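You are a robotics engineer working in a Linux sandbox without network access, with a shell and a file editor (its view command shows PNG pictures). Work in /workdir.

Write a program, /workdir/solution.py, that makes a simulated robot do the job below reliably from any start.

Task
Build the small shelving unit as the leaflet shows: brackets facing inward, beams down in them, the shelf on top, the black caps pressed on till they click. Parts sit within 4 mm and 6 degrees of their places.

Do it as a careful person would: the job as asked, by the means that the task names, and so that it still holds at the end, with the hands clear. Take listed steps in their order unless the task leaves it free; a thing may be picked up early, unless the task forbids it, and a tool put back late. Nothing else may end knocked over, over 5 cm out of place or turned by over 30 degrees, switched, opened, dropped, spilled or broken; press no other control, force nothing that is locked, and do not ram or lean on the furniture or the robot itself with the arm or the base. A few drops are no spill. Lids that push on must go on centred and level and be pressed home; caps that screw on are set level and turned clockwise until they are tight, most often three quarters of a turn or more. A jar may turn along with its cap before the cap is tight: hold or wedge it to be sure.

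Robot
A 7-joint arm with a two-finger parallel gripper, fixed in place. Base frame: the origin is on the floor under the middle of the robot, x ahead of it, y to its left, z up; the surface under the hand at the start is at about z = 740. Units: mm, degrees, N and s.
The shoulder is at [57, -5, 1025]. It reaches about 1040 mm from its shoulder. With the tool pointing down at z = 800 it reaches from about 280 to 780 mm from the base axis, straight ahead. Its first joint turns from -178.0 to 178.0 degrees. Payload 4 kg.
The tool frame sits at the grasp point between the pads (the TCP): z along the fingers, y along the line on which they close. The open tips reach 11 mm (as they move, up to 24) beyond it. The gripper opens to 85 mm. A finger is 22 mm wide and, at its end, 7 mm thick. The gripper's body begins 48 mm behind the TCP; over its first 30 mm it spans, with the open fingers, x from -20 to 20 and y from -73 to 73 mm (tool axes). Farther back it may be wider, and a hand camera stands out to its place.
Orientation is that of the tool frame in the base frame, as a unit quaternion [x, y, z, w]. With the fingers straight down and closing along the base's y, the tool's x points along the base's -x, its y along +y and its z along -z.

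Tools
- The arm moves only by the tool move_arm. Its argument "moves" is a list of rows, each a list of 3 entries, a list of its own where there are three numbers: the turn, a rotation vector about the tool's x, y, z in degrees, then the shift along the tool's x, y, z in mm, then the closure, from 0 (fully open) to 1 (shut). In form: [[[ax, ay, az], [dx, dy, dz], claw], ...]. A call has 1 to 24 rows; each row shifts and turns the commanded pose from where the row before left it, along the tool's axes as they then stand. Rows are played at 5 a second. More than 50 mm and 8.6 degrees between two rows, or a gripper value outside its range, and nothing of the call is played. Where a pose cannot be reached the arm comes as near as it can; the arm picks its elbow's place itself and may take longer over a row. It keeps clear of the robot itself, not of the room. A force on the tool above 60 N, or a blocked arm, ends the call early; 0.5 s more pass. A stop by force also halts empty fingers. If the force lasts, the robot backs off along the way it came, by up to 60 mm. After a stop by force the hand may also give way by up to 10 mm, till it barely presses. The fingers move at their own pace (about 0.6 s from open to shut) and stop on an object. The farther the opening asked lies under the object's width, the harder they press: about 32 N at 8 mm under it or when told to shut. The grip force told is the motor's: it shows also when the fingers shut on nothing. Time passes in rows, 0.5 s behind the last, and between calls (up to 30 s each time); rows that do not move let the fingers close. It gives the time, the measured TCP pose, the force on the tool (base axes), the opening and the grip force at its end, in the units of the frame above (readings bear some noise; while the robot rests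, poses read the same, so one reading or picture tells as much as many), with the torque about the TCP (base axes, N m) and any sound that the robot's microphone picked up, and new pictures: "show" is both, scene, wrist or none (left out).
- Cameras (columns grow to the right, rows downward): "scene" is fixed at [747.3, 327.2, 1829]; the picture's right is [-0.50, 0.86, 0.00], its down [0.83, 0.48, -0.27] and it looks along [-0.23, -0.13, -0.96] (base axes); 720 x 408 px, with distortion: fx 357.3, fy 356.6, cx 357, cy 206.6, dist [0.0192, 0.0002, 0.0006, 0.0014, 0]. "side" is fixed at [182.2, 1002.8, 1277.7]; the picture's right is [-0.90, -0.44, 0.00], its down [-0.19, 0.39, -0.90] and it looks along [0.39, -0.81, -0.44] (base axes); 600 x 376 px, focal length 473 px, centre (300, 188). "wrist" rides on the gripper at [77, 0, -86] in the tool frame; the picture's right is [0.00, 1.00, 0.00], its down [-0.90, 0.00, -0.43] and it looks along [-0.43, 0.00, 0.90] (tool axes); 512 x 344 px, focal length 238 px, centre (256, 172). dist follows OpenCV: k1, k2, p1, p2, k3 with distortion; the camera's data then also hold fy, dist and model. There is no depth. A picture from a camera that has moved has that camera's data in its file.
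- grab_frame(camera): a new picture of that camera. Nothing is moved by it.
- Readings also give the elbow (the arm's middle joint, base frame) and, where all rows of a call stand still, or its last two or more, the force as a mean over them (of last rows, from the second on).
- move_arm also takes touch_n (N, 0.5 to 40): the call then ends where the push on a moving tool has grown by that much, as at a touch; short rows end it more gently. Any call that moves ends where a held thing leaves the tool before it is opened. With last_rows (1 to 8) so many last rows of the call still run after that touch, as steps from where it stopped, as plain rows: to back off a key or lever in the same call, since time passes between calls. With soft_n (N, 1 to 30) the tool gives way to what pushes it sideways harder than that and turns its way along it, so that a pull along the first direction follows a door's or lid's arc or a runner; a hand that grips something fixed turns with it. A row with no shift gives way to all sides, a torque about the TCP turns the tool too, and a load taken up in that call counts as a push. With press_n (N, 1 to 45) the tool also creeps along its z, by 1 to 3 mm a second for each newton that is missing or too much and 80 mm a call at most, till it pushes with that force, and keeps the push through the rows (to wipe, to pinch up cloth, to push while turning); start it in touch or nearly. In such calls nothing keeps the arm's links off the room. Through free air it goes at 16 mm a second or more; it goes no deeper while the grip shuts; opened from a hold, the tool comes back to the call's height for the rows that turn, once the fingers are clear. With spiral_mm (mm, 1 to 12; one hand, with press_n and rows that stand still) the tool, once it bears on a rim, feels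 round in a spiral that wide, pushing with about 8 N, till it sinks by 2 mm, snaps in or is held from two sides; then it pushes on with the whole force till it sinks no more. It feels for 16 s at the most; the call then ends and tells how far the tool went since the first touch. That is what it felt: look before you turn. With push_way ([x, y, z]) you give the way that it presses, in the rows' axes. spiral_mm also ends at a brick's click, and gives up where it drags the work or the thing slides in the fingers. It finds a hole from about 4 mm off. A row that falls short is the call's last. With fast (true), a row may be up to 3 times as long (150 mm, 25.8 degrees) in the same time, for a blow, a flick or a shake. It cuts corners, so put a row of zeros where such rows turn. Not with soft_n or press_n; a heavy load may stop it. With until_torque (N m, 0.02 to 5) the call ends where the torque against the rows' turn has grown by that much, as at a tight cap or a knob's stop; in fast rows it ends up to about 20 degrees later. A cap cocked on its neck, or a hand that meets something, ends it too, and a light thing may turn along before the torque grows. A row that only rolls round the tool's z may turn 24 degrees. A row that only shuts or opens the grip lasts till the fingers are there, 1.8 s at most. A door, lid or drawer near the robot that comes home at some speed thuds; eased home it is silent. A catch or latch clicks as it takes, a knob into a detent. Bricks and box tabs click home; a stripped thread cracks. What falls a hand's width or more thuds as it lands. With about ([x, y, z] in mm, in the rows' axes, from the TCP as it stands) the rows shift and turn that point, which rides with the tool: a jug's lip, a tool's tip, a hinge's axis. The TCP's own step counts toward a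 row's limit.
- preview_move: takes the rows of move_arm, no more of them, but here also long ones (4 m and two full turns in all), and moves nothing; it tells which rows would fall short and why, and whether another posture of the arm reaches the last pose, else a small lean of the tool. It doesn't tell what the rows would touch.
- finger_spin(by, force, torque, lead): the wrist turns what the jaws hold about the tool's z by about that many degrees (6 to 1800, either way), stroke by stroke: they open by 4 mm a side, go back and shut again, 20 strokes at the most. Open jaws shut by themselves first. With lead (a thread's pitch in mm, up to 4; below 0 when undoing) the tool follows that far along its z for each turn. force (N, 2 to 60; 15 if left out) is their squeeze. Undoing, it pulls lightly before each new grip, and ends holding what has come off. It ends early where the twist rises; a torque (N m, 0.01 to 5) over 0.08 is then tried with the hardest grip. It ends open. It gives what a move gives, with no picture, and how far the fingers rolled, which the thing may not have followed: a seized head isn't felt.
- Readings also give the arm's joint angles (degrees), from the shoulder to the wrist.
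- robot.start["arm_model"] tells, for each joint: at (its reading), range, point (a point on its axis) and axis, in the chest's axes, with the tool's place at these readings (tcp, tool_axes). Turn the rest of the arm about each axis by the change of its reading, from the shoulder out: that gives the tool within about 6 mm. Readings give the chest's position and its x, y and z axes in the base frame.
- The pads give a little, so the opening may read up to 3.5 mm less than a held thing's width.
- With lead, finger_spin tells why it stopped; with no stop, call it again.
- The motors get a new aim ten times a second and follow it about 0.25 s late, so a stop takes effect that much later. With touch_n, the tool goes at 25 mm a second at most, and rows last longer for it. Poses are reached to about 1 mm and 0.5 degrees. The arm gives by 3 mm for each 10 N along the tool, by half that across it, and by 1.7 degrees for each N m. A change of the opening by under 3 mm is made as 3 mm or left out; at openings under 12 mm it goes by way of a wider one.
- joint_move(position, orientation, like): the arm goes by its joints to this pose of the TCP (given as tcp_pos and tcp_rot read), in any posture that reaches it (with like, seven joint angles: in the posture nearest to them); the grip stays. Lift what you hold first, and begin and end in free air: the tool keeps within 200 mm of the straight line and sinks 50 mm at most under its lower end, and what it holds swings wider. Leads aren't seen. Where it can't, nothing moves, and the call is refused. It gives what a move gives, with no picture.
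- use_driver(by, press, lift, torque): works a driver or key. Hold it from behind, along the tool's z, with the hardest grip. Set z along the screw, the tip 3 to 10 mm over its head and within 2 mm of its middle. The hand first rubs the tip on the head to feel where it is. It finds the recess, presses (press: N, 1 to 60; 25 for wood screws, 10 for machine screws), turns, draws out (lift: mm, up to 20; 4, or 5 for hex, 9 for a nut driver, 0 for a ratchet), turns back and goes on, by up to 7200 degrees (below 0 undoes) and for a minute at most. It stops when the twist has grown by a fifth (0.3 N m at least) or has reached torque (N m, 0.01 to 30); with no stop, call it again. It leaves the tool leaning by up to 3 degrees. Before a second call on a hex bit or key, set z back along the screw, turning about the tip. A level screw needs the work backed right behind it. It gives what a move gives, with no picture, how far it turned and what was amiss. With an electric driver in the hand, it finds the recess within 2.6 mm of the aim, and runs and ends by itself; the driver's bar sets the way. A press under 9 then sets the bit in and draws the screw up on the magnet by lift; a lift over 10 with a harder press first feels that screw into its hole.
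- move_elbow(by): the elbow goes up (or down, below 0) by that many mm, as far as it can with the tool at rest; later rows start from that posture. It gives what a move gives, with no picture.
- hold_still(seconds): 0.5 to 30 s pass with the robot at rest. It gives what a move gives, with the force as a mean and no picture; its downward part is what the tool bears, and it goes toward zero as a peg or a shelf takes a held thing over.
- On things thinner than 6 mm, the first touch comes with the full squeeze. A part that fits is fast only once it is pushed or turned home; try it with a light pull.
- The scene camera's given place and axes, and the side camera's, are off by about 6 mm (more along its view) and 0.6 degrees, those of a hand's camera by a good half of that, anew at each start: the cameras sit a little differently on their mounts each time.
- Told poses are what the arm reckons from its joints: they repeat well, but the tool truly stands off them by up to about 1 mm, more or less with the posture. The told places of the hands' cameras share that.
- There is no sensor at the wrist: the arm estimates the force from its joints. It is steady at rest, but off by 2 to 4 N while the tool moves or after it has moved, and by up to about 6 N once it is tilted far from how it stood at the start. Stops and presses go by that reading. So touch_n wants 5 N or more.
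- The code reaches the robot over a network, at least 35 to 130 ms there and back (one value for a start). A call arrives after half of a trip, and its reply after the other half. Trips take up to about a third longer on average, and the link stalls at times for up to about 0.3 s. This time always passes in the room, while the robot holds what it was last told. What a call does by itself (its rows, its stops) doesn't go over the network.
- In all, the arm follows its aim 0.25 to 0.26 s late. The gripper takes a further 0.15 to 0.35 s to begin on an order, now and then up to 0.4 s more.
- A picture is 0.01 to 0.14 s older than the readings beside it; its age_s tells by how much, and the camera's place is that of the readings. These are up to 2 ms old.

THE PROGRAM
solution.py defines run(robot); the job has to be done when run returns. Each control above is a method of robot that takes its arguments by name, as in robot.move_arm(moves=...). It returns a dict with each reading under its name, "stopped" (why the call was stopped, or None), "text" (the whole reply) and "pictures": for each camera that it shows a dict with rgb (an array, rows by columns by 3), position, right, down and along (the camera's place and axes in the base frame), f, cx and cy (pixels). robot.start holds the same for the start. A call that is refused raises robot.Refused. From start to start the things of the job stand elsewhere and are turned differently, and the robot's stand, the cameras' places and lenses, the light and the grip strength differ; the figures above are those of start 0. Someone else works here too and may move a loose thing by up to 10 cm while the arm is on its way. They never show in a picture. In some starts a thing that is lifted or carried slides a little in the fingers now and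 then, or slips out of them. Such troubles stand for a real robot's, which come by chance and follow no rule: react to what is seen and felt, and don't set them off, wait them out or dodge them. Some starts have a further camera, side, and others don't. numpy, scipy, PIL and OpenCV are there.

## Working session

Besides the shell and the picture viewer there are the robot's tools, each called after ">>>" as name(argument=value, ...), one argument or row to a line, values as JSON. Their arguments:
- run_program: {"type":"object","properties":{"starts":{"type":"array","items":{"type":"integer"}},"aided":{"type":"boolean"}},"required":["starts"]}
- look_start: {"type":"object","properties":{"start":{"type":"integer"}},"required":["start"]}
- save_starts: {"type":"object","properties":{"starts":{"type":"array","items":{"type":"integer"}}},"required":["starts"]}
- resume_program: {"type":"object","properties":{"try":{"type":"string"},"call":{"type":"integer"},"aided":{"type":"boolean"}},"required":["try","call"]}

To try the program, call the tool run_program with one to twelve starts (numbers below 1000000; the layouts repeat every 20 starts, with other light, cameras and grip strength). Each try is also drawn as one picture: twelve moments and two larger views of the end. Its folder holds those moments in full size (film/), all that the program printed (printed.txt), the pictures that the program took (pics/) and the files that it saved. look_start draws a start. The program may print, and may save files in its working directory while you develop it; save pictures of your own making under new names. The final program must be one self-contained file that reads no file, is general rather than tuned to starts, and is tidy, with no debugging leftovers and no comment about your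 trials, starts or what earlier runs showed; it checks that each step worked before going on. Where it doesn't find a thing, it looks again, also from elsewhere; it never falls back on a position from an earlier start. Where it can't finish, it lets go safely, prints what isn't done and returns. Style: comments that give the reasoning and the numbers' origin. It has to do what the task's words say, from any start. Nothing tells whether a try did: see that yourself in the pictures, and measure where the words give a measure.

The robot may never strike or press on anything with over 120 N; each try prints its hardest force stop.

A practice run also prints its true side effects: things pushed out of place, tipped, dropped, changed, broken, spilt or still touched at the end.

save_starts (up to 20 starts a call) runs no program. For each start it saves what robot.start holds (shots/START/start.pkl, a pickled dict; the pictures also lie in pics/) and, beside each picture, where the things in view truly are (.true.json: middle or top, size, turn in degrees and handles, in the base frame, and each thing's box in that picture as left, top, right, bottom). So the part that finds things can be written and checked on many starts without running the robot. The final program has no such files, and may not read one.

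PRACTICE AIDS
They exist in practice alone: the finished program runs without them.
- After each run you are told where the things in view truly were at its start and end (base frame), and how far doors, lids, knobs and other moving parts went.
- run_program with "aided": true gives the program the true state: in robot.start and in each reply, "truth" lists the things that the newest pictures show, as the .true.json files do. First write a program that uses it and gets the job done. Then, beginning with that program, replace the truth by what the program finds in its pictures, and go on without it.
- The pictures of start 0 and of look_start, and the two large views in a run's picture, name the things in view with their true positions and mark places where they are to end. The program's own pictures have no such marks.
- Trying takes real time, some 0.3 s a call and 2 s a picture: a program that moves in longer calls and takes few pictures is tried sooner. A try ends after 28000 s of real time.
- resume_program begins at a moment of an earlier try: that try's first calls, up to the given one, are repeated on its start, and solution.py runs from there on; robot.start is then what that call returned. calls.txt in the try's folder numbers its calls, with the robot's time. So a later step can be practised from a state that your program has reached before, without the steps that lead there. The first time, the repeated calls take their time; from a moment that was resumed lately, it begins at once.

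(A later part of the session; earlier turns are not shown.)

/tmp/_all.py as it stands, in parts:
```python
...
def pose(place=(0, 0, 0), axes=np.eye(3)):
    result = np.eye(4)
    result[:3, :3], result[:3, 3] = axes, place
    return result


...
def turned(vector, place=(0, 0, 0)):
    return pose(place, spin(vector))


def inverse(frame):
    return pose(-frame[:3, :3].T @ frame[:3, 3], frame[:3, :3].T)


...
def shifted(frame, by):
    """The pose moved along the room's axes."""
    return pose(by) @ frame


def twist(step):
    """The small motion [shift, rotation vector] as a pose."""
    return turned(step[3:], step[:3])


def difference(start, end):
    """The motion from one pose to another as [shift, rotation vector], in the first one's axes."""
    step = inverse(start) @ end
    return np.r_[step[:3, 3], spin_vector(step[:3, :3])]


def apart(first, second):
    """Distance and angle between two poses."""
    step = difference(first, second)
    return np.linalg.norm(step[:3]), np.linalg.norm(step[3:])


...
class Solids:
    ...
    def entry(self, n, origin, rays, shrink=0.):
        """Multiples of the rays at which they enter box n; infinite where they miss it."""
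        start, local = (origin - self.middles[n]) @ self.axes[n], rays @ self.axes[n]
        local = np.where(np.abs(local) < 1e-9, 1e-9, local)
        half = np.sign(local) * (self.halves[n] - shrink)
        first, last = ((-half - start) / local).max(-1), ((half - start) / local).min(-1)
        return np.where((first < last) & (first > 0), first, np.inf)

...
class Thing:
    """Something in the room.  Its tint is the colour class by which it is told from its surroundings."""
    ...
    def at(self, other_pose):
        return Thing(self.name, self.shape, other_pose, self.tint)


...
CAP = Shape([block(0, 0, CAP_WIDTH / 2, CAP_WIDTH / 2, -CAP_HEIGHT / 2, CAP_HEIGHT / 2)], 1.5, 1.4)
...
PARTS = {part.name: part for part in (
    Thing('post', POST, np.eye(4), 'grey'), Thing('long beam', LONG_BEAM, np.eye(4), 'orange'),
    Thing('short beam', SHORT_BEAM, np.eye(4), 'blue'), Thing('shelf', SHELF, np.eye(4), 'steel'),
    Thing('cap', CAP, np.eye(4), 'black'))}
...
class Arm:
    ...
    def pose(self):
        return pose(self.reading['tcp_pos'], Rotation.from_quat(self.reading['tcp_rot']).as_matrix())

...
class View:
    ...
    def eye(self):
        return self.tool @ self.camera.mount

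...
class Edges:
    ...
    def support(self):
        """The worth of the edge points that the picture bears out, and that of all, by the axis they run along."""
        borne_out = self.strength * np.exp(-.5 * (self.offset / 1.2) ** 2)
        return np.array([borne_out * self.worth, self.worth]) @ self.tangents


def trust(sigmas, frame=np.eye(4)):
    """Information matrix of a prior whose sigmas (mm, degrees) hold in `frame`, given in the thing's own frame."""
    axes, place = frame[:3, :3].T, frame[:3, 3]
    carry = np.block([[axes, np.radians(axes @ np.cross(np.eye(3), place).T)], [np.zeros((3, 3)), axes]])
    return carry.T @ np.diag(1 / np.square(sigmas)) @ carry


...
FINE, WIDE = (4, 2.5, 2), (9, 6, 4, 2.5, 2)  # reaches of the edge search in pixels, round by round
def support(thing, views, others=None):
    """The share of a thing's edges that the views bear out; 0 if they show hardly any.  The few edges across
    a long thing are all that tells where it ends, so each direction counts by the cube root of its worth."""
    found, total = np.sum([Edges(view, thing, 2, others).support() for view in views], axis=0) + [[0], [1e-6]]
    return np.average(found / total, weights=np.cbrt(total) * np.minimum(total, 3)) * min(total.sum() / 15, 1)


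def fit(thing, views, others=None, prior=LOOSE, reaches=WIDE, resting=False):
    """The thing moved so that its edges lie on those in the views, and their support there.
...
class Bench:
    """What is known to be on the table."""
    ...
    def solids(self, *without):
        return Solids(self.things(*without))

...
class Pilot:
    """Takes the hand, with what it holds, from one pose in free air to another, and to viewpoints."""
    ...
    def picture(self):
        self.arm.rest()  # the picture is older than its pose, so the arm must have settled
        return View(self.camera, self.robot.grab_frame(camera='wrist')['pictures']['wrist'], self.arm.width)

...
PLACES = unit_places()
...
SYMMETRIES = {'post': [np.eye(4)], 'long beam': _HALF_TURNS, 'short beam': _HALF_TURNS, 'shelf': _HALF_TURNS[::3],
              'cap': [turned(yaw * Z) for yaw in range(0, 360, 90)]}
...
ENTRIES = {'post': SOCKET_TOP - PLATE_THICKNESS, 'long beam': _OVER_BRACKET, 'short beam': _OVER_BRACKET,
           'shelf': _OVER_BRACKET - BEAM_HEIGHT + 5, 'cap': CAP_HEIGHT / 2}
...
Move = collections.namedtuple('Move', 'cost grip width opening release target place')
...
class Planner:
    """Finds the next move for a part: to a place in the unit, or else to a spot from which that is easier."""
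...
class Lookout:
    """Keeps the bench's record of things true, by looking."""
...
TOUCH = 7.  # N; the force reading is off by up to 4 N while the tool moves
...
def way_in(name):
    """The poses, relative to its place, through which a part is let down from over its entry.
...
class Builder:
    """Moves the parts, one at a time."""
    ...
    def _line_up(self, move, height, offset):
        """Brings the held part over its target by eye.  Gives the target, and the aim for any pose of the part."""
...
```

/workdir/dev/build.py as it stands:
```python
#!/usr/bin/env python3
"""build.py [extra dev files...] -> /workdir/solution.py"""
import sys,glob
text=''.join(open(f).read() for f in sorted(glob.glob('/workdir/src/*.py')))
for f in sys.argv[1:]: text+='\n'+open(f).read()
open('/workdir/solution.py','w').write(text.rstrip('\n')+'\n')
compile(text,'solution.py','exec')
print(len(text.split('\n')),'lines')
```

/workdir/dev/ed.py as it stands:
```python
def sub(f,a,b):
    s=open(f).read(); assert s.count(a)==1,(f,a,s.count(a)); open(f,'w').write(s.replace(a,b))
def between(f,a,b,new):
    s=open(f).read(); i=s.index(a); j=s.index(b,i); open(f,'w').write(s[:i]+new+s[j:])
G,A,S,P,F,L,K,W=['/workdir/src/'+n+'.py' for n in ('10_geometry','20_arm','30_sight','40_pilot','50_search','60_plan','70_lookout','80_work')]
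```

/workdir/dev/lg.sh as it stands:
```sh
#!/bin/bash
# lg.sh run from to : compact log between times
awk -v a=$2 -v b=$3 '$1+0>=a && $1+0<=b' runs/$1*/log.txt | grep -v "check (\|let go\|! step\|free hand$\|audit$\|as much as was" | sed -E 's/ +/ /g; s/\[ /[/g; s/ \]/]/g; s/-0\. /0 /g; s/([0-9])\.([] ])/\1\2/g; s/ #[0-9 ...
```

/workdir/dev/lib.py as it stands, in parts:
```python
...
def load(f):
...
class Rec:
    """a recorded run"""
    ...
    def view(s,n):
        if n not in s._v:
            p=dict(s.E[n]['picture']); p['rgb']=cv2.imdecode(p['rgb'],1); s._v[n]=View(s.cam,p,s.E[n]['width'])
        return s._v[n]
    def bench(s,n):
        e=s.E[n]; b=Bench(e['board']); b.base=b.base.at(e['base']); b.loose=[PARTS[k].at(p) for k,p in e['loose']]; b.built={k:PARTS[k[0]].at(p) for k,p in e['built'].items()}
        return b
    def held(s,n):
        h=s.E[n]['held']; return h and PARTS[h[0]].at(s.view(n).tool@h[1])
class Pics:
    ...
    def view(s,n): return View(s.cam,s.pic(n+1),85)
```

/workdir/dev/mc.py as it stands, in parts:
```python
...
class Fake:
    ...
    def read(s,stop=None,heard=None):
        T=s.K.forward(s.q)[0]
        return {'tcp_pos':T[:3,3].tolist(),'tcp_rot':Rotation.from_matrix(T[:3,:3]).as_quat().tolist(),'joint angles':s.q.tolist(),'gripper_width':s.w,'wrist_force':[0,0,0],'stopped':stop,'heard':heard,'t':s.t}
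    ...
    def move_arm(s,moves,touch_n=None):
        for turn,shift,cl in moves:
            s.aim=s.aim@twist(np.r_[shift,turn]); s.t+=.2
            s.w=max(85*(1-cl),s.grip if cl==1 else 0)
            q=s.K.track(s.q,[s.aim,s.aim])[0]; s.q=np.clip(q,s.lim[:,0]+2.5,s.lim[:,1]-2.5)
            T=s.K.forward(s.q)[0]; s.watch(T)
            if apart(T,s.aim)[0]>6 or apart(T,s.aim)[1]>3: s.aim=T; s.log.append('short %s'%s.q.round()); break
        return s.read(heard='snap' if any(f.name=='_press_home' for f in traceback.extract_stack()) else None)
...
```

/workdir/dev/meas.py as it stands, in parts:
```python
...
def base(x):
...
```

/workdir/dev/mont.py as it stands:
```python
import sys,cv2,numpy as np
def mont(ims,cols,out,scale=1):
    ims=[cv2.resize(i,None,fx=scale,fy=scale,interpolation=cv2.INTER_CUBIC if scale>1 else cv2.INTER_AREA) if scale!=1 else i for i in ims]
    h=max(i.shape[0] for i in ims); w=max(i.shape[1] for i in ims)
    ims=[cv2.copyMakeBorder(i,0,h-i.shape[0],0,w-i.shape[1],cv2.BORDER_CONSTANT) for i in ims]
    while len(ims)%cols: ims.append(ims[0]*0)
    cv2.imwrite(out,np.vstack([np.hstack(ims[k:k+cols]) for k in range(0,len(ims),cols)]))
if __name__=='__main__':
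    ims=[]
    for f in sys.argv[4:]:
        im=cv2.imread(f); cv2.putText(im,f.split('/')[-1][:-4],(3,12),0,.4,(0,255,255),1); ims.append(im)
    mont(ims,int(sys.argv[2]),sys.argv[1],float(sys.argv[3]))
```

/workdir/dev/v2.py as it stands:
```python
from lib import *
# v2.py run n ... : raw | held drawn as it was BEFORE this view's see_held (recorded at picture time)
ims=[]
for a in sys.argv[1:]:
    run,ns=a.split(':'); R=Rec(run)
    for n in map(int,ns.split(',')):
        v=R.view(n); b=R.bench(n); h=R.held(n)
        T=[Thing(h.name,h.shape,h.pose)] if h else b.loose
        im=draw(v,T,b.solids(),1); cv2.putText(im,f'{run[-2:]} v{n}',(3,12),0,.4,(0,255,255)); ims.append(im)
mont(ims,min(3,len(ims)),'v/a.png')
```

```bash
cd /workdir; f=runs/024_start305/log.txt; t=$(grep "shelf does not go in" $f | head -1 | awk '{print int($1)}'); dev/lg.sh 024_start305 $((t-62)) $((t+5)) 150; echo; f=runs/024_start309/log.txt; t=$(grep "cap does not go in" $f | head -1 | awk '{print int($1)}'); dev/lg.sh 024_start309 $((t-125)) $((t+1)) 140; echo;  t=$(grep "no free way" $f | head -1 | awk '{print int($1)}'); dev/lg.sh 024_start309 $((t-35)) $((t+25)) 190
```

```text
 883.8 v123 == shelf 
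 893.4 v125 inspect shelf 0.80 [49.5 269.8 14] x[-1 0 0] z[0 0 1] | err [-1.1 -0.1 0.5] tilt 0 yaw -90.0
 893.4 v125 plan ('shelf', 0) lean 0>0 c1.0 open+22/22 grip [0 0 32] 
 897.2 v126 confirm [-0.5 0.1 0 0 0 -0.1] last view [169 189] | err [-0.6 -0.3 0.5] tilt 0 yaw -90.0
 903.6 v127 held 0.84 moved [1.5 -0.8 -0.1 0.1 0.1 0.1] w 6.0 | err [-0.4 -0.7 0.6] tilt 0 yaw -90.0
 907.1 v128 held 0.77 moved [0 -0.2 0 -0.1 0 0.1] w 6.0 | err [-0.1 -0.2 0.9] tilt 0 yaw -90.0
 924.6 v129 held 0.39/0.69 moved [-0.1 0.1 5 0 0.1 -0.1] w 6.0 | err [-0.8 -1 0.9] tilt 0 yaw 90.0
 924.6 v129 seat [0.3 0.75 0.48 0.69] [-0.3 0.2 0 -0] part [0.7 -0.1 54.5]
 926.7 v130 held 0.72 moved [0 0.3 0 0.1 0 -0.1] w 6.0 | err [-0.5 -0.2 1] tilt 0 yaw 90.0
 926.7 v130 seat [0 0.69 0 0.7] [-0.2 0.2 0 -0.1] part [0 0.7 58.7]
 933.0 v131 held 0.32/0.47* moved [0.3 -0.5 0 -0.1 0 0.1] w 7.2 | err [0.2 0.7 7.5] tilt 9 yaw 90.0

1434.8 v201 held 0.90 moved [1.6 -0.7 0.1 0 0 -0.1] w 6.0 | err [-1.8 -1.1 0.2] tilt 0 yaw -90.0
1438.2 v202 held 0.86 moved [0 0 0.1 0 0 0.1] w 6.0 | err [-1.8 -0.6 -0.1] tilt 0 yaw -90.0
1447.1 v203 held 0.83 moved [-0.2 0.1 -0.1 0 0 -0.1] w 6.0 | err [-2.1 -0.7 0.3] tilt 0 yaw 90.0
1447.1 v203 seat [0 0.75 0 0.66] [0 0 0 -0] part [0.7 0.4 58.4]
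1456.8 v204 held 0.84 moved [0.1 -0.2 0 -0.1 0 -0] w 6.0 | err [-1.5 -0.2 -0] tilt 0 yaw 90.0
1498.1 v209 == cap 
1508.3 v211 hollow side 1 (up 1.0): 0.012
1508.3 v211 hollow side 1 (up 1.0): 0.006
1508.3 v211 inspect cap 0.82 [115.2 128.1 8] x[-0.11 -0.99 0] z[0 0 1] | err [-1.9 -0.6 -0] tilt 0 yaw -96.0
1508.3 v211 plan ('cap', 0) lean 14>14 c3.0 open+14/22 grip [-6.1 0 22.7] 
1515.8 v212 confirm [-0.5 -0.1 0 0 0 0.1] last view [64 75] | err [-2 -0.1 -0] tilt 0 yaw -96.0
1521.6 v213 held 0.55/0.65 moved [-1.9 0.6 1.2 0 0.1 0] w 24.8 | err [-0.8 -3.7 -1.6] tilt 0 yaw -96.0
1524.8 v214 held 0.41/0.72* moved [4.2 0 -6.7 0 4.4 -0] w 24.8 | err [-0.2 4.1 3.9] tilt 0 yaw -96.0
1528.4 v215 held 0.76 moved [0 -0.5 0 0 0 -0] w 24.8 | err [-0.8 3.8 2.8] tilt 4 yaw -90.0
1528.4 v215 seat [0.91] [0.4 0.1 0 0] part [-1.1 -1.4 28.8]
1530.3 v216 held 0.78 moved [0 -0.5 0 0 0 0] w 24.8 | err [-1.8 4 2.9] tilt 4 yaw -90.0
1530.3 v216 seat [0.88] [0.3 -0.2 0 0] part [-1 0.1 27.9]
1533.5 v217 held 0.78 moved [0 0 0 0 0 0] w 24.8 | err [-1.4 4.5 3.1] tilt 4 yaw -90.0
1535.8 v218 held 0.79 moved [0 0 0 0 0 -0] w 24.8 | err [-1.6 4.1 3.3] tilt 4 yaw -90.0
1535.8 v218 seat [0.87] [0.1 -0.3 0 0] part [0.4 0.3 28.3]
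1539.1 v219 held 0.77 moved [0 -0.5 0 0 0 -0] w 24.8 | err [-1.8 4.5 3.1] tilt 4 yaw -90.0
1541.4 v220 held 0.80 moved [0 0 0 0 0 0] w 24.8 | err [-2.2 3.8 2.7] tilt 4 yaw -90.0
1541.4 v220 seat [0.88] [0 -0.3 0 0] part [-0.2 -0.1 27.7]
1544.7 v221 held 0.78 moved [0 0.5 0 0 0 0] w 24.8 | err [-1.7 4.1 2.7] tilt 4 yaw -90.0
1547.0 v222 held 0.81 moved [0 -0.5 0 0 0 -0] w 24.8 | err [-1.9 3.8 3.2] tilt 4 yaw -90.0
1547.0 v222 seat [0.89] [-0.2 -0.2 0 0] part [0.4 0.8 28.2]
1548.8 v223 held 0.78 moved [0 0 0 0 0 0] w 24.8 | err [-2.2 3.7 3.1] tilt 4 yaw -90.0
1548.8 v223 seat [0.89] [0.1 -0.1 0 0] part [-0.2 -0.3 28.1]
1552.2 v224 held 0.71 moved [0 -0.5 0 0 0 0] w 24.8 | err [-2.2 4 2.8] tilt 4 yaw -90.0
1554.5 v225 held 0.79 moved [0 0.5 0 0 0 0] w 24.8 | err [-1.8 3.7 2.6] tilt 4 yaw -90.0
1554.5 v225 seat [0.88] [0.3 -0.3 0 0] part [0 -1.1 27.7]
1557.8 v226 held 0.77 moved [0 0 0 0 0 -0] w 24.8 | err [-2 3.7 2.9] tilt 4 yaw -90.0

 435.9 v58 inspect long beam 0.84 [-171.4 -195.7 -3] x[-0.04 1 -0] z[1 0.04 0] | err [-0.8 0.1 -0.2] tilt 90 yaw 92.0
 435.9 v58 plan None lean 59>29 c7.9 open+14/22 grip [7.7 16.6 0] [-23 -480 91.5] x[0 0 1] z[-0.87 -0.5 -0]
 453.5 v59 confirm [0 0.1 -0.1 0 0 -0] last view [92 128] | err [-0.9 0 -0.1] tilt 90 yaw 92.0
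 459.2 v60 held 0.59/0.93 moved [2 -0.5 2.7 0.2 0.4 -0.1] w 22.1 | err [-1.9 -3.7 -0.2] tilt 90 yaw 93.0
 462.5 v61 held 0.91 moved [0.1 -0.1 0 0 0 0] w 22.1 | err [-2.1 -3.3 -0.2] tilt 90 yaw 93.0
 462.5 v61 ! go no free way [25 58.2 -20.9 134 62.6 70.2 160.2] [291.1 -77.1 802.5] 
 481.5 v62 held 0.84/0.96 moved [0.7 -0.1 1.4 -0.1 0 0] w 22.1 | err [-2.2 -1.4 -2.7] tilt 90 yaw 45.0
 483.4 v63 held 0.96 moved [0 0 0 0 0 -0] w 22.1 | err [-1.3 -1.2 -2] tilt 90 yaw 160.0
```

```bash
cd /workdir && grep -A3 "^ 926.7.*seat" runs/024_start305/log.txt | cut -c1-200 | sed -E 's/ +/ /g'; python3 dev/v2.py 024_start305:129,130 024_start309:211,212,213,214 >/dev/null
```

```text
 926.7 #506 v130 seat [0. 0.69 0. 0.7 ] [-0.2 0.2 -0. -0.1] part [-0. 0.7 58.7]
 926.7 #507 v130 robot: stopped in row 22: the force on the tool changed by as much as was ask None F [0.6, -0.7, 0.5] w 7.2
 933.0 #509 v131 held 0.32/0.47* moved [ 0.3 -0.5 -0. -0.1 0. 0.1] w 7.2 F [ 0.7 -0.5 -0.1] | err [0.2 0.7 7.5] tilt 9 yaw 90.0
 936.3 #510 v131 ! step the shelf does not go in
```

View /workdir/v/a.png

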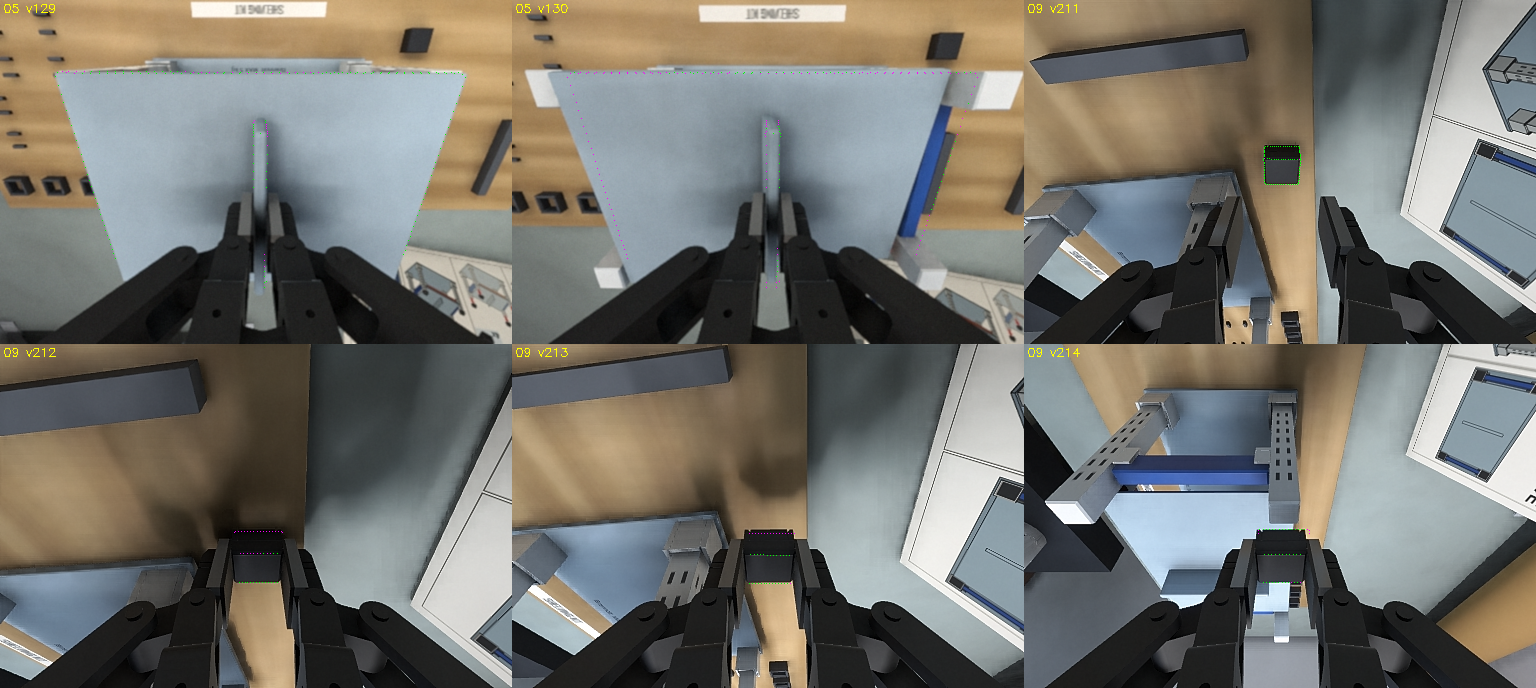

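```bash
cd /workdir && for d in runs/022_* runs/024_*; do echo "## $(basename $d)"; awk '/== shelf/{p=1} /== cap/{p=0} p' $d/log.txt | grep "seat\|robot: stopped\|held.*tilt [1-9]\|does not" | sed -E 's/ +/ /g; s/\[ /[/g; s/ \]/]/g; s/-0\. /0 /g; s/([0-9])\.([] ])/\1\2/g; s/^ *[0-9.]+ #[0-9]+ //; s/: the force on the tool changed by as much as was ask None//; s/robot: stopped in//' | tr '\n' ';' | cut -c1-420; echo; done
```

```text
## 022_start33
v101 seat [0 0.65 0 0.63] [-0.1 0.2 0 0] part [0 0.2 58.3];v101  row 13 F [1.1, 1.4, -0.8] w 6.0;

## 022_start34
v158 seat [0.45 0.05 0.46 0.12] [0.1 0.1 0 -0] part [-1.3 -0.7 58.9];v159 seat [0.45 0.05 0.46 0.06] [0.1 0.2 0 -0] part [0.4 -0.6 58.7];v159  row 13 F [0.4, -0.9, -3.4] w 5.9;

## 022_start38
v121 held 0.89 moved [0 -0.1 0 0 0 -0] w 6.0 F [0 0.3 -2.3] | err [1.2 0.9 1.2] tilt 1 yaw -90.0;v121 seat [0 0 0 0] [-0.2 -0.1 0 0] part [1.7 0.2 59.5];v122 seat [0 0 0.45 0.12] [-0.2 -0.4 0 0] part [-0.5 1 58.5];v123 seat [0 0 0 0] [-0.2 -0.1 0 0] part [-0.1 -0.3 59.5];v123  row 13 F [-0.3, 0.0, -1.2] w 6.0;

## 022_start39
v104 seat [0 0.62 0 0.7] [-0.1 0 0 -0.1] part [0.5 0.1 59];v105 seat [0 0.6 0 0.69] [-0.1 0 0 0] part [-0.4 -0.2 59.3];v105  row 22 F [-0.4, -0.2, 0.5] w 5.9;v106 held 0.19/0.62* moved [1.8 0.1 1.8 0 0.4 -0] w 5.9 F [-0.4 -0.2 0.4] | err [-0.7 0.7 4.6] tilt 11 yaw 90.0;v106 ! step the shelf does not go in;v107 held 0.63 moved [-0.2 -0.3 0 0 0 0.2] w 5.9 F [-1.5 0.1 -1.5] | err [1.1 0.9 5] tilt 8 yaw -91.0;v108 held 0

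## 022_start42
v101 seat [0 0.67 0 0.66] [0.2 -0.2 0 -0] part [-0.3 0.7 59.2];v101  row 12 F [-1.0, -0.8, -2.3] w 6.0;

## 022_start43
v128 seat [0 0.73 0 0.71] [0 0.4 0 -0.1] part [0.2 0.2 59.2];v128  row 14 F [0.5, -1.1, 0.2] w 6.1;

## 022_start49
v117 seat [0 0.54 0 0.61] [0.1 0 0 0] part [0.7 0.5 58.6];v117  row 11 F [1.7, -1.5, -2.3] w 5.9;

## 022_start51
v107 seat [0.43 0.26 0 0] [0.1 -0.4 0 -0.1] part [0.2 -1.7 58.9];v108 seat [0 0 0 0] [0.1 -0.2 0 -0] part [0.2 0.4 59.4];v108  row 13 F [-1.0, -1.5, -0.8] w 5.9;

## 024_start303
v122 seat [0 0.69 0 0.64] [-0.1 0.1 0 -0] part [0.3 0.1 59.7];v122  row 13 F [1.2, 0.5, -1.9] w 6.0;

## 024_start304
v123 seat [0 0.58 0 0.68] [0 -0.1 0 -0] part [-0.1 -0.9 58.5];v123  row 13 F [0.5, -0.3, -1.3] w 6.0;

## 024_start305
v129 seat [0.3 0.75 0.48 0.69] [-0.3 0.2 0 -0] part [0.7 -0.1 54.5];v130 seat [0 0.69 0 0.7] [-0.2 0.2 0 -0.1] part [0 0.7 58.7];v130  row 22 F [0.6, -0.7, 0.5] w 7.2;v131 held 0.32/0.47* moved [0.3 -0.5 0 -0.1 0 0.1] w 7.2 F [0.7 -0.5 -0.1] | err [0.2 0.7 7.5] tilt 9 yaw 90.0;v131 ! step the shelf does not go in;v132 held 0.20/0.79* moved [-1 0.1 6.8 0 3.7 -0.2] w 6.0 F [0.9 -2.5 -3.6] | err [0.3 0.4 0.7] tilt 4 yaw

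## 024_start306
v159 seat [0 0.7 0 0.66] [0.1 0 0 0.1] part [0.5 -0.5 58.2];v159  row 13 F [-0.3, 0.5, -0.5] w 6.1;

## 024_start308
v99 seat [0 0.67 0 0.71] [-0.2 -0.3 0 0] part [0.7 1.1 58.8];v99  row 13 F [0.0, -1.4, -2.4] w 6.0;

## 024_start309
v203 seat [0 0.75 0 0.66] [0 0 0 -0] part [0.7 0.4 58.4];v203  row 13 F [0.7, 0.3, 1.3] w 6.0;

## 024_start320
v152  row 6: the held thing left the tool thud F [0.3, -0.6, 1.1] w 0.0;v171 seat [0.77 0 0.71 0] [0 0 0 0] part [-0.6 -1.1 58.9];v172 seat [0.77 0 0.77 0] [0.1 0 0 -0.1] part [-0.1 -0.9 58.7];v173 held 0.82 moved [0 0.2 0 0.1 0 -0] w 6.0 F [1.6 -1.2 -3.4] | err [-0.4 -0.7 1] tilt 1 yaw -90.0;v173 seat [0.77 0 0.75 0] [0 0 0 0] part [0.4 0.4 59.6];v174 seat [0.75 0 0.77 0] [0 0 0 -0] part [-0.3 -0.1 59];v174  row 15 

## 024_start42
v140 seat [0 0.75 0 0.74] [0.5 0.1 0 -0.1] part [-1 0.8 58.9];v140  row 12 F [-1.6, -0.6, -1.6] w 6.0;
```

```bash
cd /workdir && grep -h "^ *[0-9.]* #[0-9]* v105 .*seat" runs/022_start39/log.txt | cut -c1-40; cat > dev/mk_resume.py <<'E'
# mk_resume.py RUN viewindex  -> dev/t_state.py : a Builder in the state of that view
import pickle,sys,re,numpy as np
run,n=sys.argv[1],int(sys.argv[2])
d=pickle.load(open(f'/workdir/runs/{run}/data.pkl','rb')); v=d['views'][n]
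cam=re.search(r'cam \[(.*)\]',open(f'/workdir/runs/{run}/log.txt').read()).group(1).split()
L=lambda T: np.round(T,5).tolist()
st=dict(cam=[float(x) for x in cam],board=L(v['board']),held=v['held'] and (v['held'][0],L(v['held'][1])),loose=[(a,L(b)) for a,b in v['loose']],built={k:L(T) for k,T in v['built'].items()},model=d['start']['arm_model'],chest=d['start']['chest position'])
open('/workdir/dev/t_state.py','w').write('ST=%r\n'%st+'''
def restored(robot):
    np.set_printoptions(precision=1,suppress=True,linewidth=200)
    import types
    r=robot.move_arm(moves=[[[0,0,0],[0,0,0],1. if ST['held'] else 0.]]*2,show='wrist')
    class R:
        start=dict(r,arm_model=ST['model'],**{'chest position':ST['chest']})
        def __getattr__(s,n): return getattr(robot,n)
    rb=R(); b=Builder.__new__(Builder); b.bench=Bench(np.array(ST['board'])); b.pilot=Pilot(rb,b.bench); b.arm=b.pilot.arm
    b.lookout=Lookout(rb,b.pilot); b.planner=Planner(b.bench,b.pilot.kinematics); b.setbacks=collections.Counter(); b.origin=None
    b.pilot.camera.error=twist(np.array(ST['cam'])); b.bench.loose=[PARTS[a].at(np.array(T)) for a,T in ST['loose']]
    b.bench.built={k:PARTS[k[0]].at(np.array(T)) for k,T in ST['built'].items()}
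    if ST['held']: b.pilot.held=PARTS[ST['held'][0]].at(np.array(ST['held'][1])); b.pilot.grasp=b.pilot.held.pose; b.arm.closure=1.
    return b
''')
E
cat > dev/t_shelf.py <<'E'
def run(robot):
    b=restored(robot); arm=b.arm; part=b.pilot.held; place=('shelf',0); nominal=b.bench.base.pose@PLACES[place]
    symmetry=min(SYMMETRIES['shelf'],key=lambda s:apart(nominal@s,arm.pose@part.pose)[1])
    move=Move(0,inverse(part.pose),6,28,28,nominal@symmetry,place)
    target,aim=b._line_up(move,59,0*X)
    steps=[pose(51*Z)]+way_in('shelf')[:5]
    for step in steps:
        arm.move(*[aim(target@inverse(symmetry)@step@symmetry)]*2,step=4,touch=TOUCH)
        v=b.pilot.picture(); F=arm.force
        f,s=fit(part.at(v.tool@part.pose),[v],b.bench.solids(),trust([1,1,2,3,1,.5]),WIDE)
        print('want',difference(np.eye(4),step),'tool',difference(target@inverse(symmetry),v.tool@part.pose@inverse(symmetry)),'seen',difference(target@inverse(symmetry),f.pose@inverse(symmetry)),'%.2f'%s,F,arm.width)
E
python3 dev/mk_resume.py 024_start305 130 && python3 dev/build.py dev/t_state.py dev/t_shelf.py
```

```text
 755.7 #424 v105   seat [0.   0.6  0.   
2064 lines
```

>>> resume_program(
  try="024_start305",
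  call=506,
)

```text
start 305: the program ran to its end; ended at 947 s after 27 calls; force stops 0; side effects: br shelf is still touched; picture: runs/025_start305/film.png
truly, at the start (base frame, mm): shelving post middle [664.0, -185.0, 829.0], turned -90.0 degrees; shelving post middle [664.0, -241.0, 829.0], turned -90.0 degrees; shelving post middle [664.0, -297.0, 829.0], turned -90.0 degrees; shelving post middle [664.0, -353.0, 829.0], turned -90.0 degrees; long beam middle [588.0, -265.0, 760.0], turned -90.0 degrees; long beam middle [541.0, -265.0, 760.0], turned -90.0 degrees; short beam middle [495.0, -265.0, 760.0], turned -90.0 degrees; short beam middle [687.0, -138.0, 760.0], turned 178.0 degrees; steel shelf middle [613.0, 280.0, 776.0], turned -90.0 degrees; post cap middle [448.0, 396.0, 757.0], turned 42.0 degrees; post cap middle [545.0, 422.0, 753.0], turned 124.0 degrees; post cap middle [467.0, 190.0, 757.0], turned 0.0 degrees; post cap middle [682.0, -17.0, 757.0], turned 16.0 degrees; shelving base middle [563.0, 10.0, 766.0], turned -90.0 degrees; shelving kit board middle [563.0, 10.0, 751.0], turned -90.0 degrees
truly, at the end (base frame, mm): shelving post middle [620.0, 115.0, 837.0], turned -180.0 degrees; shelving post middle [506.0, 115.0, 837.0], turned -90.0 degrees; shelving post middle [619.0, -94.0, 837.0], turned 90.0 degrees; shelving post middle [507.0, -94.0, 837.0], turned 0.0 degrees; long beam middle [625.0, 10.0, 872.0], turned -90.0 degrees; long beam middle [501.0, 10.0, 872.0], turned -90.0 degrees; short beam middle [563.0, -100.0, 872.0], turned 0.0 degrees; short beam middle [563.0, 120.0, 872.0], turned -180.0 degrees; steel shelf middle [563.0, 10.0, 926.0], turned 90.0 degrees; post cap middle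 [448.0, 396.0, 757.0], turned 42.0 degrees; post cap middle [545.0, 423.0, 753.0], turned 124.0 degrees; post cap middle [467.0, 190.0, 757.0], turned 0.0 degrees; post cap middle [448.0, -439.0, 748.0], turned 60.0 degrees; shelving base middle [563.0, 10.0, 766.0], turned -90.0 degrees; shelving kit board middle [563.0, 10.0, 751.0], turned -90.0 degrees
want [ 0.  0. 51.  0.  0.  0.] tool [-0.3 -0.3 51.2 -0.3 -0.1 -0.2] seen [-0.2 -0.3 50.9 -0.1  0.5 -0.1] 0.76 [ 0.2 -0.5 -0.3] 6.0
want [ 0.  -2.5 46.5 -3.2  0.   0. ] tool [ 0.  -3.1 46.5 -3.2  0.  -0.2] seen [ 0.2 -3.2 46.3 -3.   0.7 -0.1] 0.74 [ 0.5 -0.7 -1.3] 6.0
want [ 0.  -2.5 35.5 -3.2  0.   0. ] tool [ 0.5 -2.9 35.8 -3.2  0.  -0.1] seen [ 0.5 -3.1 35.5 -3.   0.6 -0.1] 0.77 [ 0.2 -1.3 -0.8] 6.0
want [ 0.   1.5 35.5 -3.2  0.   0. ] tool [ 0.2  0.5 35.2 -3.2  0.  -0.2] seen [ 0.4  0.4 34.9 -3.   0.6 -0.1] 0.73 [ 0.7 -2.2 -1.2] 6.0
want [ 0.   1.5 30.   0.   0.   0. ] tool [ 0.3  0.7 29.8 -0.4 -0.1 -0.2] seen [ 0.4  0.7 29.5 -0.2  0.4 -0.1] 0.79 [ 0.6 -2.4 -2.3] 6.0
want [ 0.  0. 30.  0.  0.  0.] tool [ 0.1 -0.5 30.4 -0.3 -0.1 -0.2] seen [ 0.2 -0.5 30.  -0.2  0.4 -0.2] 0.77 [ 0.1 -1.9 -2.7] 6.0
```

```bash
cd /workdir && cat > dev/t_shelf.py <<'E'
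def run(robot):
    b=restored(robot); arm=b.arm; part=b.pilot.held; place=('shelf',0); nominal=b.bench.base.pose@PLACES[place]
    symmetry=min(SYMMETRIES['shelf'],key=lambda s:apart(nominal@s,arm.pose@part.pose)[1])
    move=Move(0,inverse(part.pose),6,28,28,nominal@symmetry,place)
    for over,e in ((2.5,0),(2.5,1.5),(2.5,-1),(3.5,1.5),(1.5,0)):
        target,aim=b._line_up(move,59,0*X); F0=arm.force
        steps=[pose(51*Z)]+way_in('shelf')[:4]
        for s in steps[3:]: s[1,3]=over
        steps=[shifted(s,e*Y) for s in steps]
        t=arm.move(*[aim(target@inverse(symmetry)@step@symmetry) for step in steps for _ in range(2)],step=4,touch=TOUCH)
        v=b.pilot.picture(); F=arm.force-F0
        f,s=fit(part.at(v.tool@part.pose),[v],b.bench.solids(),trust([1,1,2,3,1,.5]),WIDE)
        print(over,e,t,'tool',difference(target@inverse(symmetry),v.tool@part.pose@inverse(symmetry)),'seen',difference(target@inverse(symmetry),f.pose@inverse(symmetry)),'%.2f'%s,F,arm.width)
        arm.move(aim(shifted(target,30*Z)),aim(shifted(target,59*Z)),step=8)
E
python3 dev/build.py dev/t_state.py dev/t_shelf.py
```

```text
2067 lines
```

>>> resume_program(
  try="024_start305",
  call=506,
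)

```text
start 305: the program ran to its end; ended at 967 s after 31 calls; force stops 0; side effects: br shelf is still touched; picture: runs/026_start305/film.png
truly, at the start (base frame, mm): shelving post middle [664.0, -185.0, 829.0], turned -90.0 degrees; shelving post middle [664.0, -241.0, 829.0], turned -90.0 degrees; shelving post middle [664.0, -297.0, 829.0], turned -90.0 degrees; shelving post middle [664.0, -353.0, 829.0], turned -90.0 degrees; long beam middle [588.0, -265.0, 760.0], turned -90.0 degrees; long beam middle [541.0, -265.0, 760.0], turned -90.0 degrees; short beam middle [495.0, -265.0, 760.0], turned -90.0 degrees; short beam middle [687.0, -138.0, 760.0], turned 178.0 degrees; steel shelf middle [613.0, 280.0, 776.0], turned -90.0 degrees; post cap middle [448.0, 396.0, 757.0], turned 42.0 degrees; post cap middle [545.0, 422.0, 753.0], turned 124.0 degrees; post cap middle [467.0, 190.0, 757.0], turned 0.0 degrees; post cap middle [682.0, -17.0, 757.0], turned 16.0 degrees; shelving base middle [563.0, 10.0, 766.0], turned -90.0 degrees; shelving kit board middle [563.0, 10.0, 751.0], turned -90.0 degrees
truly, at the end (base frame, mm): shelving post middle [620.0, 115.0, 837.0], turned -180.0 degrees; shelving post middle [506.0, 114.0, 837.0], turned -90.0 degrees; shelving post middle [619.0, -94.0, 837.0], turned 90.0 degrees; shelving post middle [507.0, -94.0, 837.0], turned 0.0 degrees; long beam middle [625.0, 9.0, 872.0], turned -90.0 degrees; long beam middle [501.0, 10.0, 872.0], turned -90.0 degrees; short beam middle [563.0, -100.0, 872.0], turned 0.0 degrees; short beam middle [563.0, 120.0, 872.0], turned -180.0 degrees; steel shelf middle [563.0, 10.0, 955.0], turned 90.0 degrees; post cap middle [448.0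, 396.0, 757.0], turned 42.0 degrees; post cap middle [545.0, 423.0, 753.0], turned 124.0 degrees; post cap middle [467.0, 190.0, 757.0], turned 0.0 degrees; post cap middle [448.0, -439.0, 748.0], turned 60.0 degrees; shelving base middle [563.0, 10.0, 766.0], turned -90.0 degrees; shelving kit board middle [563.0, 10.0, 751.0], turned -90.0 degrees
2.5 0 False tool [ 0.1  2.5 29.8  0.   0.1  0.3] seen [ 0.6  2.4 29.7  0.1  0.4  0.2] 0.75 [-0.1 -1.3 -1. ] 6.0
2.5 1.5 False tool [ 0.1  4.3 29.7 -0.2  0.1 -0.2] seen [ 0.4  4.3 29.7 -0.1  0.4 -0.1] 0.76 [-1.6 -1.9 -0.9] 6.0
2.5 -1 False tool [ 0.   1.6 29.6  0.2  0.   0.1] seen [ 0.4  1.5 29.6  0.2  0.3  0.1] 0.74 [-0.6  0.3  1.6] 6.0
3.5 1.5 False tool [ 0.1  5.1 29.8 -0.2 -0.3 -0.1] seen [ 0.4  5.  29.8 -0.2 -0.  -0.1] 0.76 [-0.9 -1.3  1.3] 6.0
1.5 0 False tool [-0.3  1.4 30.2 -0.1  0.4 -0.1] seen [ 0.3  1.3 30.2 -0.   0.7 -0.1] 0.69 [-1.2  0.9  1. ] 6.0
```

```bash
cd /workdir && python3 - <<'E'
import re,glob,numpy as np
np.set_printoptions(precision=1,suppress=True,linewidth=220)
for d in sorted(glob.glob('runs/022_*')+glob.glob('runs/024_*')):
    L=open(d+'/log.txt').read().split('\n'); out=[]; name=None; e0=None
    for i,l in enumerate(L):
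        if '== ' in l: name=l.split('== ')[1][:2]
        if 'confirm [' in l and ' held ' in L[i+1]+L[i+2]:
            h=L[i+1] if ' held ' in L[i+1] else L[i+2]
            m=np.array(re.search(r'moved \[(.*?)\]',h).group(1).split(),float)
            out.append('%s%.1f'%(name[0] if name!='sh' else 'S',m[0]))
    print(d[5:],' '.join(out))
E
```

```text
022_start33 p0.1 p1.1 p0.2 p0.2 l-1.1 l-1.0 S-0.3 S-0.1 S-0.6 c-1.0 c-0.1 c-0.1 c-1.8 c-1.7
022_start34 p1.3 p0.1 p-0.1 p0.3 p0.2 p2.0 l1.1 l1.0 l0.1 l1.6 l1.0 S0.2 S-2.6 S0.8 c0.0 c-3.1 c0.6 c1.1 c0.7 c1.7
022_start38 p-1.7 p0.0 p-1.3 p0.0 l-1.0 l-0.6 S-0.1 S-0.3 S-1.5 S-1.4 c0.1 c-2.5 c-0.1 c-0.5 c0.2
022_start39 p1.2 p0.3 p1.1 p1.5 l-1.2 l-1.1 S-1.0 S1.2 S-2.6 S1.2 S-1.1 c-0.1 c0.4 c-1.7 c-1.0
022_start42 p0.2 p0.2 p0.1 p0.3 l1.0 l0.6 S-0.4 S-0.3 S0.2 c-0.2 c0.6 c-0.5 c0.0 c0.2 c0.9
022_start43 c0.0 p-0.1 p-0.0 p-0.0 p-0.0 l-1.2 l-1.4 S-0.1 S-1.4 S-0.4 S-0.1 S-1.3 c-1.1 c-2.3 c-0.8 c-2.0
022_start49 p0.8 p0.1 p1.1 p0.3 l-0.1 l-0.5 l0.7 S-1.1 S0.2 S0.3 c-0.6 c0.2 c-0.2 c0.6
022_start51 p-0.2 p0.1 p-0.2 p0.0 l-0.6 l-0.0 S0.9 S-0.1 S-0.4 c0.1 c-2.3 c-0.2 c-0.3 c-0.8 c-0.1 c-0.1 c-0.1
024_start303 c-0.3 p-0.2 p0.0 p0.0 p0.2 l-0.9 l-0.6 S0.2 S-0.0 S-1.2 S-0.3 S-0.9 c0.1 c-0.1 c-0.6 c0.3
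024_start304 c-0.0 p-0.0 p-0.0 p0.2 p-0.1 l-0.5 l-0.2 S1.2 S0.4 S0.1 S0.1 S1.0 c-0.9 c-0.1 c-2.7 c-0.6 c1.4
024_start305 c0.2 p-0.1 p0.3 p0.2 p3.1 l1.7 l1.2 S1.1 S1.0 S1.3 S1.5 S0.1 c-1.2 c1.2 c2.6 c1.5 c1.2
024_start306 c-0.7 p0.2 p0.4 p0.2 p1.2 l0.4 l0.3 l1.4 l1.4 l1.5 l0.6 S0.7 S1.3 S1.0 c1.7 c-0.0 c0.7 c-0.1 c-0.8 c0.5 c-0.6 c2.0 c2.0 c-0.6
024_start308 p-0.6 p-1.1 p0.2 p0.1 l-1.9 l0.0 S-0.1 S-1.2 S-0.6 c-1.1 c-1.0 c-0.3 c-2.2 c-0.4 c0.7 c-0.4 c1.0 c-0.8
024_start309 p-0.3 p-0.1 p-1.2 p0.1 l2.0 l0.8 l0.3 l-0.9 S0.1 S0.8 S-0.4 S-0.2 S0.5 S0.6 S-0.3 S1.1 S1.6 c-1.9 c-0.1 c2.0 c1.7 c1.2
024_start320 p0.2 p0.3 p0.2 p0.3 l0.8 l1.4 l-0.2 l0.0 l1.3 l0.6 S-0.4 S1.1 S0.4 S0.4 c0.7 c1.4 c1.1 c-2.0 c-0.7 c1.7 c-0.2 c1.5
024_start42 p0.0 p0.2 p0.3 p0.1 l1.0 l1.2 l-0.0 l-0.0 S-0.6 S-0.9 S0.6 S0.2 c-0.6 c0.3 c1.4 c-0.1 c1.1 c1.0
```

```bash
cd /workdir && cat dev/h1.py | head -50
```

```text
from lib import *
import types
# replay see_held over recorded runs
def terr(e,name,T):
    tr=[t for t in e['truth'] or [] if t['name'].endswith(name) and t['name']!='shelving base']
    if not tr: return None
    sh=PARTS[name].shape.corners; c=apply(T,(sh.min(0)+sh.max(0))/2)
    t=min(tr,key=lambda t:np.linalg.norm(c-t['centre'])); return c-t['centre']
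_fit=fit; SC=[]
def fit(*a,**k):
    r=_fit(*a,**k); SC.append(r[1]); return r
import lib; lib.fit=fit
for run in sys.argv[1:]:
    R=Rec(run); pil=types.SimpleNamespace(held=None,grasp=None,bench=None); out=[]; prev=None; worst=[]
    for n,e in enumerate(R.E):
        if not e['held']: prev=None; continue
        first=prev is None; prev=n
        if first: pil.held=PARTS[e['held'][0]].at(e['held'][1]); pil.grasp=e['held'][1]
        pil.bench=R.bench(n); lk=Lookout(None,pil); v=R.view(n); SC.clear()
        try: lk.see_held(v,just_taken=first)
        except Trouble as t: print(run,n,t); continue
        er=terr(e,pil.held.name,v.tool@pil.held.pose)
        if er is not None:
            worst.append(np.linalg.norm(er))
            if np.linalg.norm(er)>2.6 or len(SC)>30: print(run[-2:],n,pil.held.name,'first'*first,'steady %.2f best %.2f'%(max(SC[:3]),max(SC)),'*'*(len(SC)>30),er.round(1))
    print(run,len(worst),np.percentile(worst,[50,90,100]))
```

```bash
cd /workdir && cat > dev/e19.py <<'E'
from ed import *
between(W,'def way_in(name):','class Builder:','''def way_in(name):
    """The poses, relative to its place, through which a part is let down from over its entry.
    Beams and shelf have half a mm of play between the posts, and the shelf's lips one around the beams.
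    So one end goes in first with some mm to spare and is then moved over, to make room for the other.
    The posts give way to that, since they can sway by 4 mm at their tops."""
    def one_end_first(axis, half, rim, depth, spare, over):
        tilt = math.degrees((depth + 4) / (2 * half)) * np.cross(Z, axis)
        return [turned(tilt * share, axis * aside + height * Z) for share, aside, height in (
            (1, spare, rim + depth / 2 + 6), (1, spare, rim + 2 - depth / 2), (1, over, rim + 2 - depth / 2),
            (0, over, rim - depth), (0, 0, rim - depth))]

    if name == 'shelf':  # it hides two of the posts, so it needs the most room
        return one_end_first(Y, 100, ENTRIES[name] - 2, 7, -3.5, 3.5) + one_end_first(X, 70, 5, 3.5, 2.5, -1.5)
    if 'beam' in name:
        return one_end_first(X, PARTS[name].shape.boxes[0, 1, 0], ENTRIES[name], 5, -2.5, 2)
    return []


''')
E
cd dev && python3 e19.py && cd .. && python3 dev/build.py dev/rec.py && cd dev && cat lib.py | head -60 && cat > h5.py <<'E'
from lib import *
R=Rec('024_start309')
for n in (212,213,214):
    e=R.E[n]; v=R.view(n); b=R.bench(n); others=b.solids()
    g0=R.E[212]['held'][1]
    print(n)
    for dz in (-6,-4,-2,0,2):
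        row=[]
        for dx in (-2,-1,0,1,2,3,4):
            T=v.tool@pose((dx,.5,dz))@g0
            row.append(max(support(Thing('cap',CAP,v.tool@pose((dx+ex,dy,dz))@g0),[v],others) for dy in (-.5,0,.5,1) for ex in(-.25,.25)))
        print(dz,np.round(row,2).tolist())
im=np.concatenate([R.view(n).rgb[170:260,210:300] for n in (212,213,214)],1)
im=(255*(im/255.)**.55).astype(np.uint8)
cv2.imwrite('/workdir/v/a.png',cv2.resize(im[...,::-1],None,fx=5,fy=5,interpolation=cv2.INTER_CUBIC))
E
python3 h5.py
```

```text
2141 lines
import glob,pickle,json,time,sys,os
_src=''.join(open(f).read() for f in sorted(glob.glob('/workdir/src/*.py')))
open('/tmp/_all.py','w').write(_src)
exec(compile(_src,'/tmp/_all.py','exec'))
sys.path.insert(0,'/workdir/dev')
from mont import mont
np.set_printoptions(precision=2,suppress=True,linewidth=160)
P=lambda r: pose(r['tcp_pos'],Rotation.from_quat(r['tcp_rot']).as_matrix())
def load(f):
    D=pickle.load(open(f,'rb')); s=D['start']
    cam=Camera(s['pictures']['wrist'],P(s))
    V=[View(cam,e['picture'],e['last']['gripper_width']) for e in D['log']]
    for v,e in zip(V,D['log']): v.tag=e.get('tag'); v.truth=e.get('truth')
    st=int(f.split('start')[-1].split('/')[0])
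    truth=json.load(open(f'/workdir/shots/{st%20}/pics/000_scene.true.json'))['things']
    c=[x for x in truth if x['name']=='shelving post'][0]['centre']
    B=np.array([413+50*round((c[0]-101-413)/50),10+50*round((c[1]+195-10)/50),749.])
    return st,s,cam,V,truth,B
def draw(v,things,others=None,scale=1,colour=(0,255,0),gain=1.0):
    im=np.clip(v.rgb[...,::-1]*gain,0,255).astype('u1'); im=cv2.resize(im,None,fx=scale,fy=scale,interpolation=cv2.INTER_CUBIC)
    for t in things:
        e=Edges(v,t,2,others); px=(v.camera.project(e.local)+.5)*scale-.5
        for p,st,o in zip(px,e.strength,e.offset):
            x,y=np.round(p).astype(int)
            if 0<=x<im.shape[1] and 0<=y<im.shape[0]: im[y,x]=colour if st>.3 and abs(o)<1.5 else (255,0,255)
    return im
DATA=sorted(glob.glob('/workdir/runs/009_*/data.pkl'))
def prepared(f):
    st,s,cam,V,truth,B=load(f)
    base=Thing('base',BASE,pose(B),'steel')
    b,_=max([fit(base.at(shifted(base.pose,[x,y,0])),V[:1],None,trust([20,20,3,.3,.3,5]),(9,6,4,3)) for x in (-8,0,8) for y in (-8,0,8)],key=lambda e:e[1])
    b,_=calibrate(b,V[:5],None)
    for v in V: v.sight=cam.open_sight(v.width)
    bench=Bench(b.pose); bench.base=b; bench.loose=[]
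    balance_colours(b,V[:5])
    return st,s,cam,V,truth,bench
SH={'shelving post':POST,'long beam':LONG_BEAM,'short beam':SHORT_BEAM,'steel shelf':SHELF,'post cap':CAP}
def rough(truth):
    out=[]
    for t in truth:
        if t['name'] in SH:
            c=np.array(t['centre'],float); yaw=t['yaw']
            if t['name']=='shelving post': c+=[-5.5,5.5,0]
            if t['name']=='steel shelf': c[2]-=13; yaw+=90
            T=turned(yaw*Z,c)
            if 'beam' in t['name'] and t['tilt']>60: T=T@turned(90*X)
            out.append(Thing(t['name'],SH[t['name']],T)); out[-1].tilt=t['tilt']
    return out
def ids(v,things):
    S=Solids(things); eye=v.eye; rays=v.camera.rays[::2,::2]@eye[:3,:3].T
    depth=np.full(rays.shape[:2],np.inf); who=np.full(rays.shape[:2],-1)
    for n in range(len(S.owners)):
        d=S.entry(n,eye[:3,3],rays); m=d<depth; depth[m]=d[m]; who[m]=things.index(S.owners[n])
    who[~v.sight[::2,::2]]=-1
    return who
def crop(v,things,others,c,half=(45,35),scale=4,gain=1.):
    px=v.pixels(np.array(c,float)); im=draw(v,things,others,scale,gain=gain)
    x,y=np.clip(((px-half)*scale).astype(int),0,[(512-2*half[0])*scale,(344-2*half[1])*scale]); return im[y:y+2*half[1]*scale,x:x+2*half[0]*scale]
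class Rec:
    """a recorded run"""
212
-6 [0.07, 0.12, 0.05, 0.06, 0.09, 0.2, 0.4]
-4 [0.1, 0.05, 0.06, 0.12, 0.3, 0.56, 0.51]
-2 [0.03, 0.08, 0.22, 0.48, 0.56, 0.38, 0.07]
0 [0.14, 0.4, 0.56, 0.51, 0.25, 0.05, 0.03]
2 [0.91, 0.66, 0.24, 0.14, 0.08, 0.06, 0.05]
213
-6 [0.02, 0.02, 0.01, 0.01, 0.04, 0.31, 0.59]
-4 [0.01, 0.01, 0.0, 0.09, 0.43, 0.76, 0.66]
-2 [0.01, 0.03, 0.23, 0.6, 0.79, 0.52, 0.16]
0 [0.08, 0.45, 0.68, 0.7, 0.4, 0.18, 0.13]
2 [0.55, 0.55, 0.59, 0.4, 0.19, 0.15, 0.12]
214
-6 [0.21, 0.18, 0.11, 0.05, 0.13, 0.37, 0.63]
-4 [0.16, 0.05, 0.08, 0.15, 0.5, 0.73, 0.62]
-2 [0.1, 0.11, 0.33, 0.61, 0.74, 0.53, 0.21]
0 [0.18, 0.48, 0.65, 0.67, 0.41, 0.21, 0.28]
2 [0.47, 0.53, 0.59, 0.44, 0.22, 0.29, 0.27]
```

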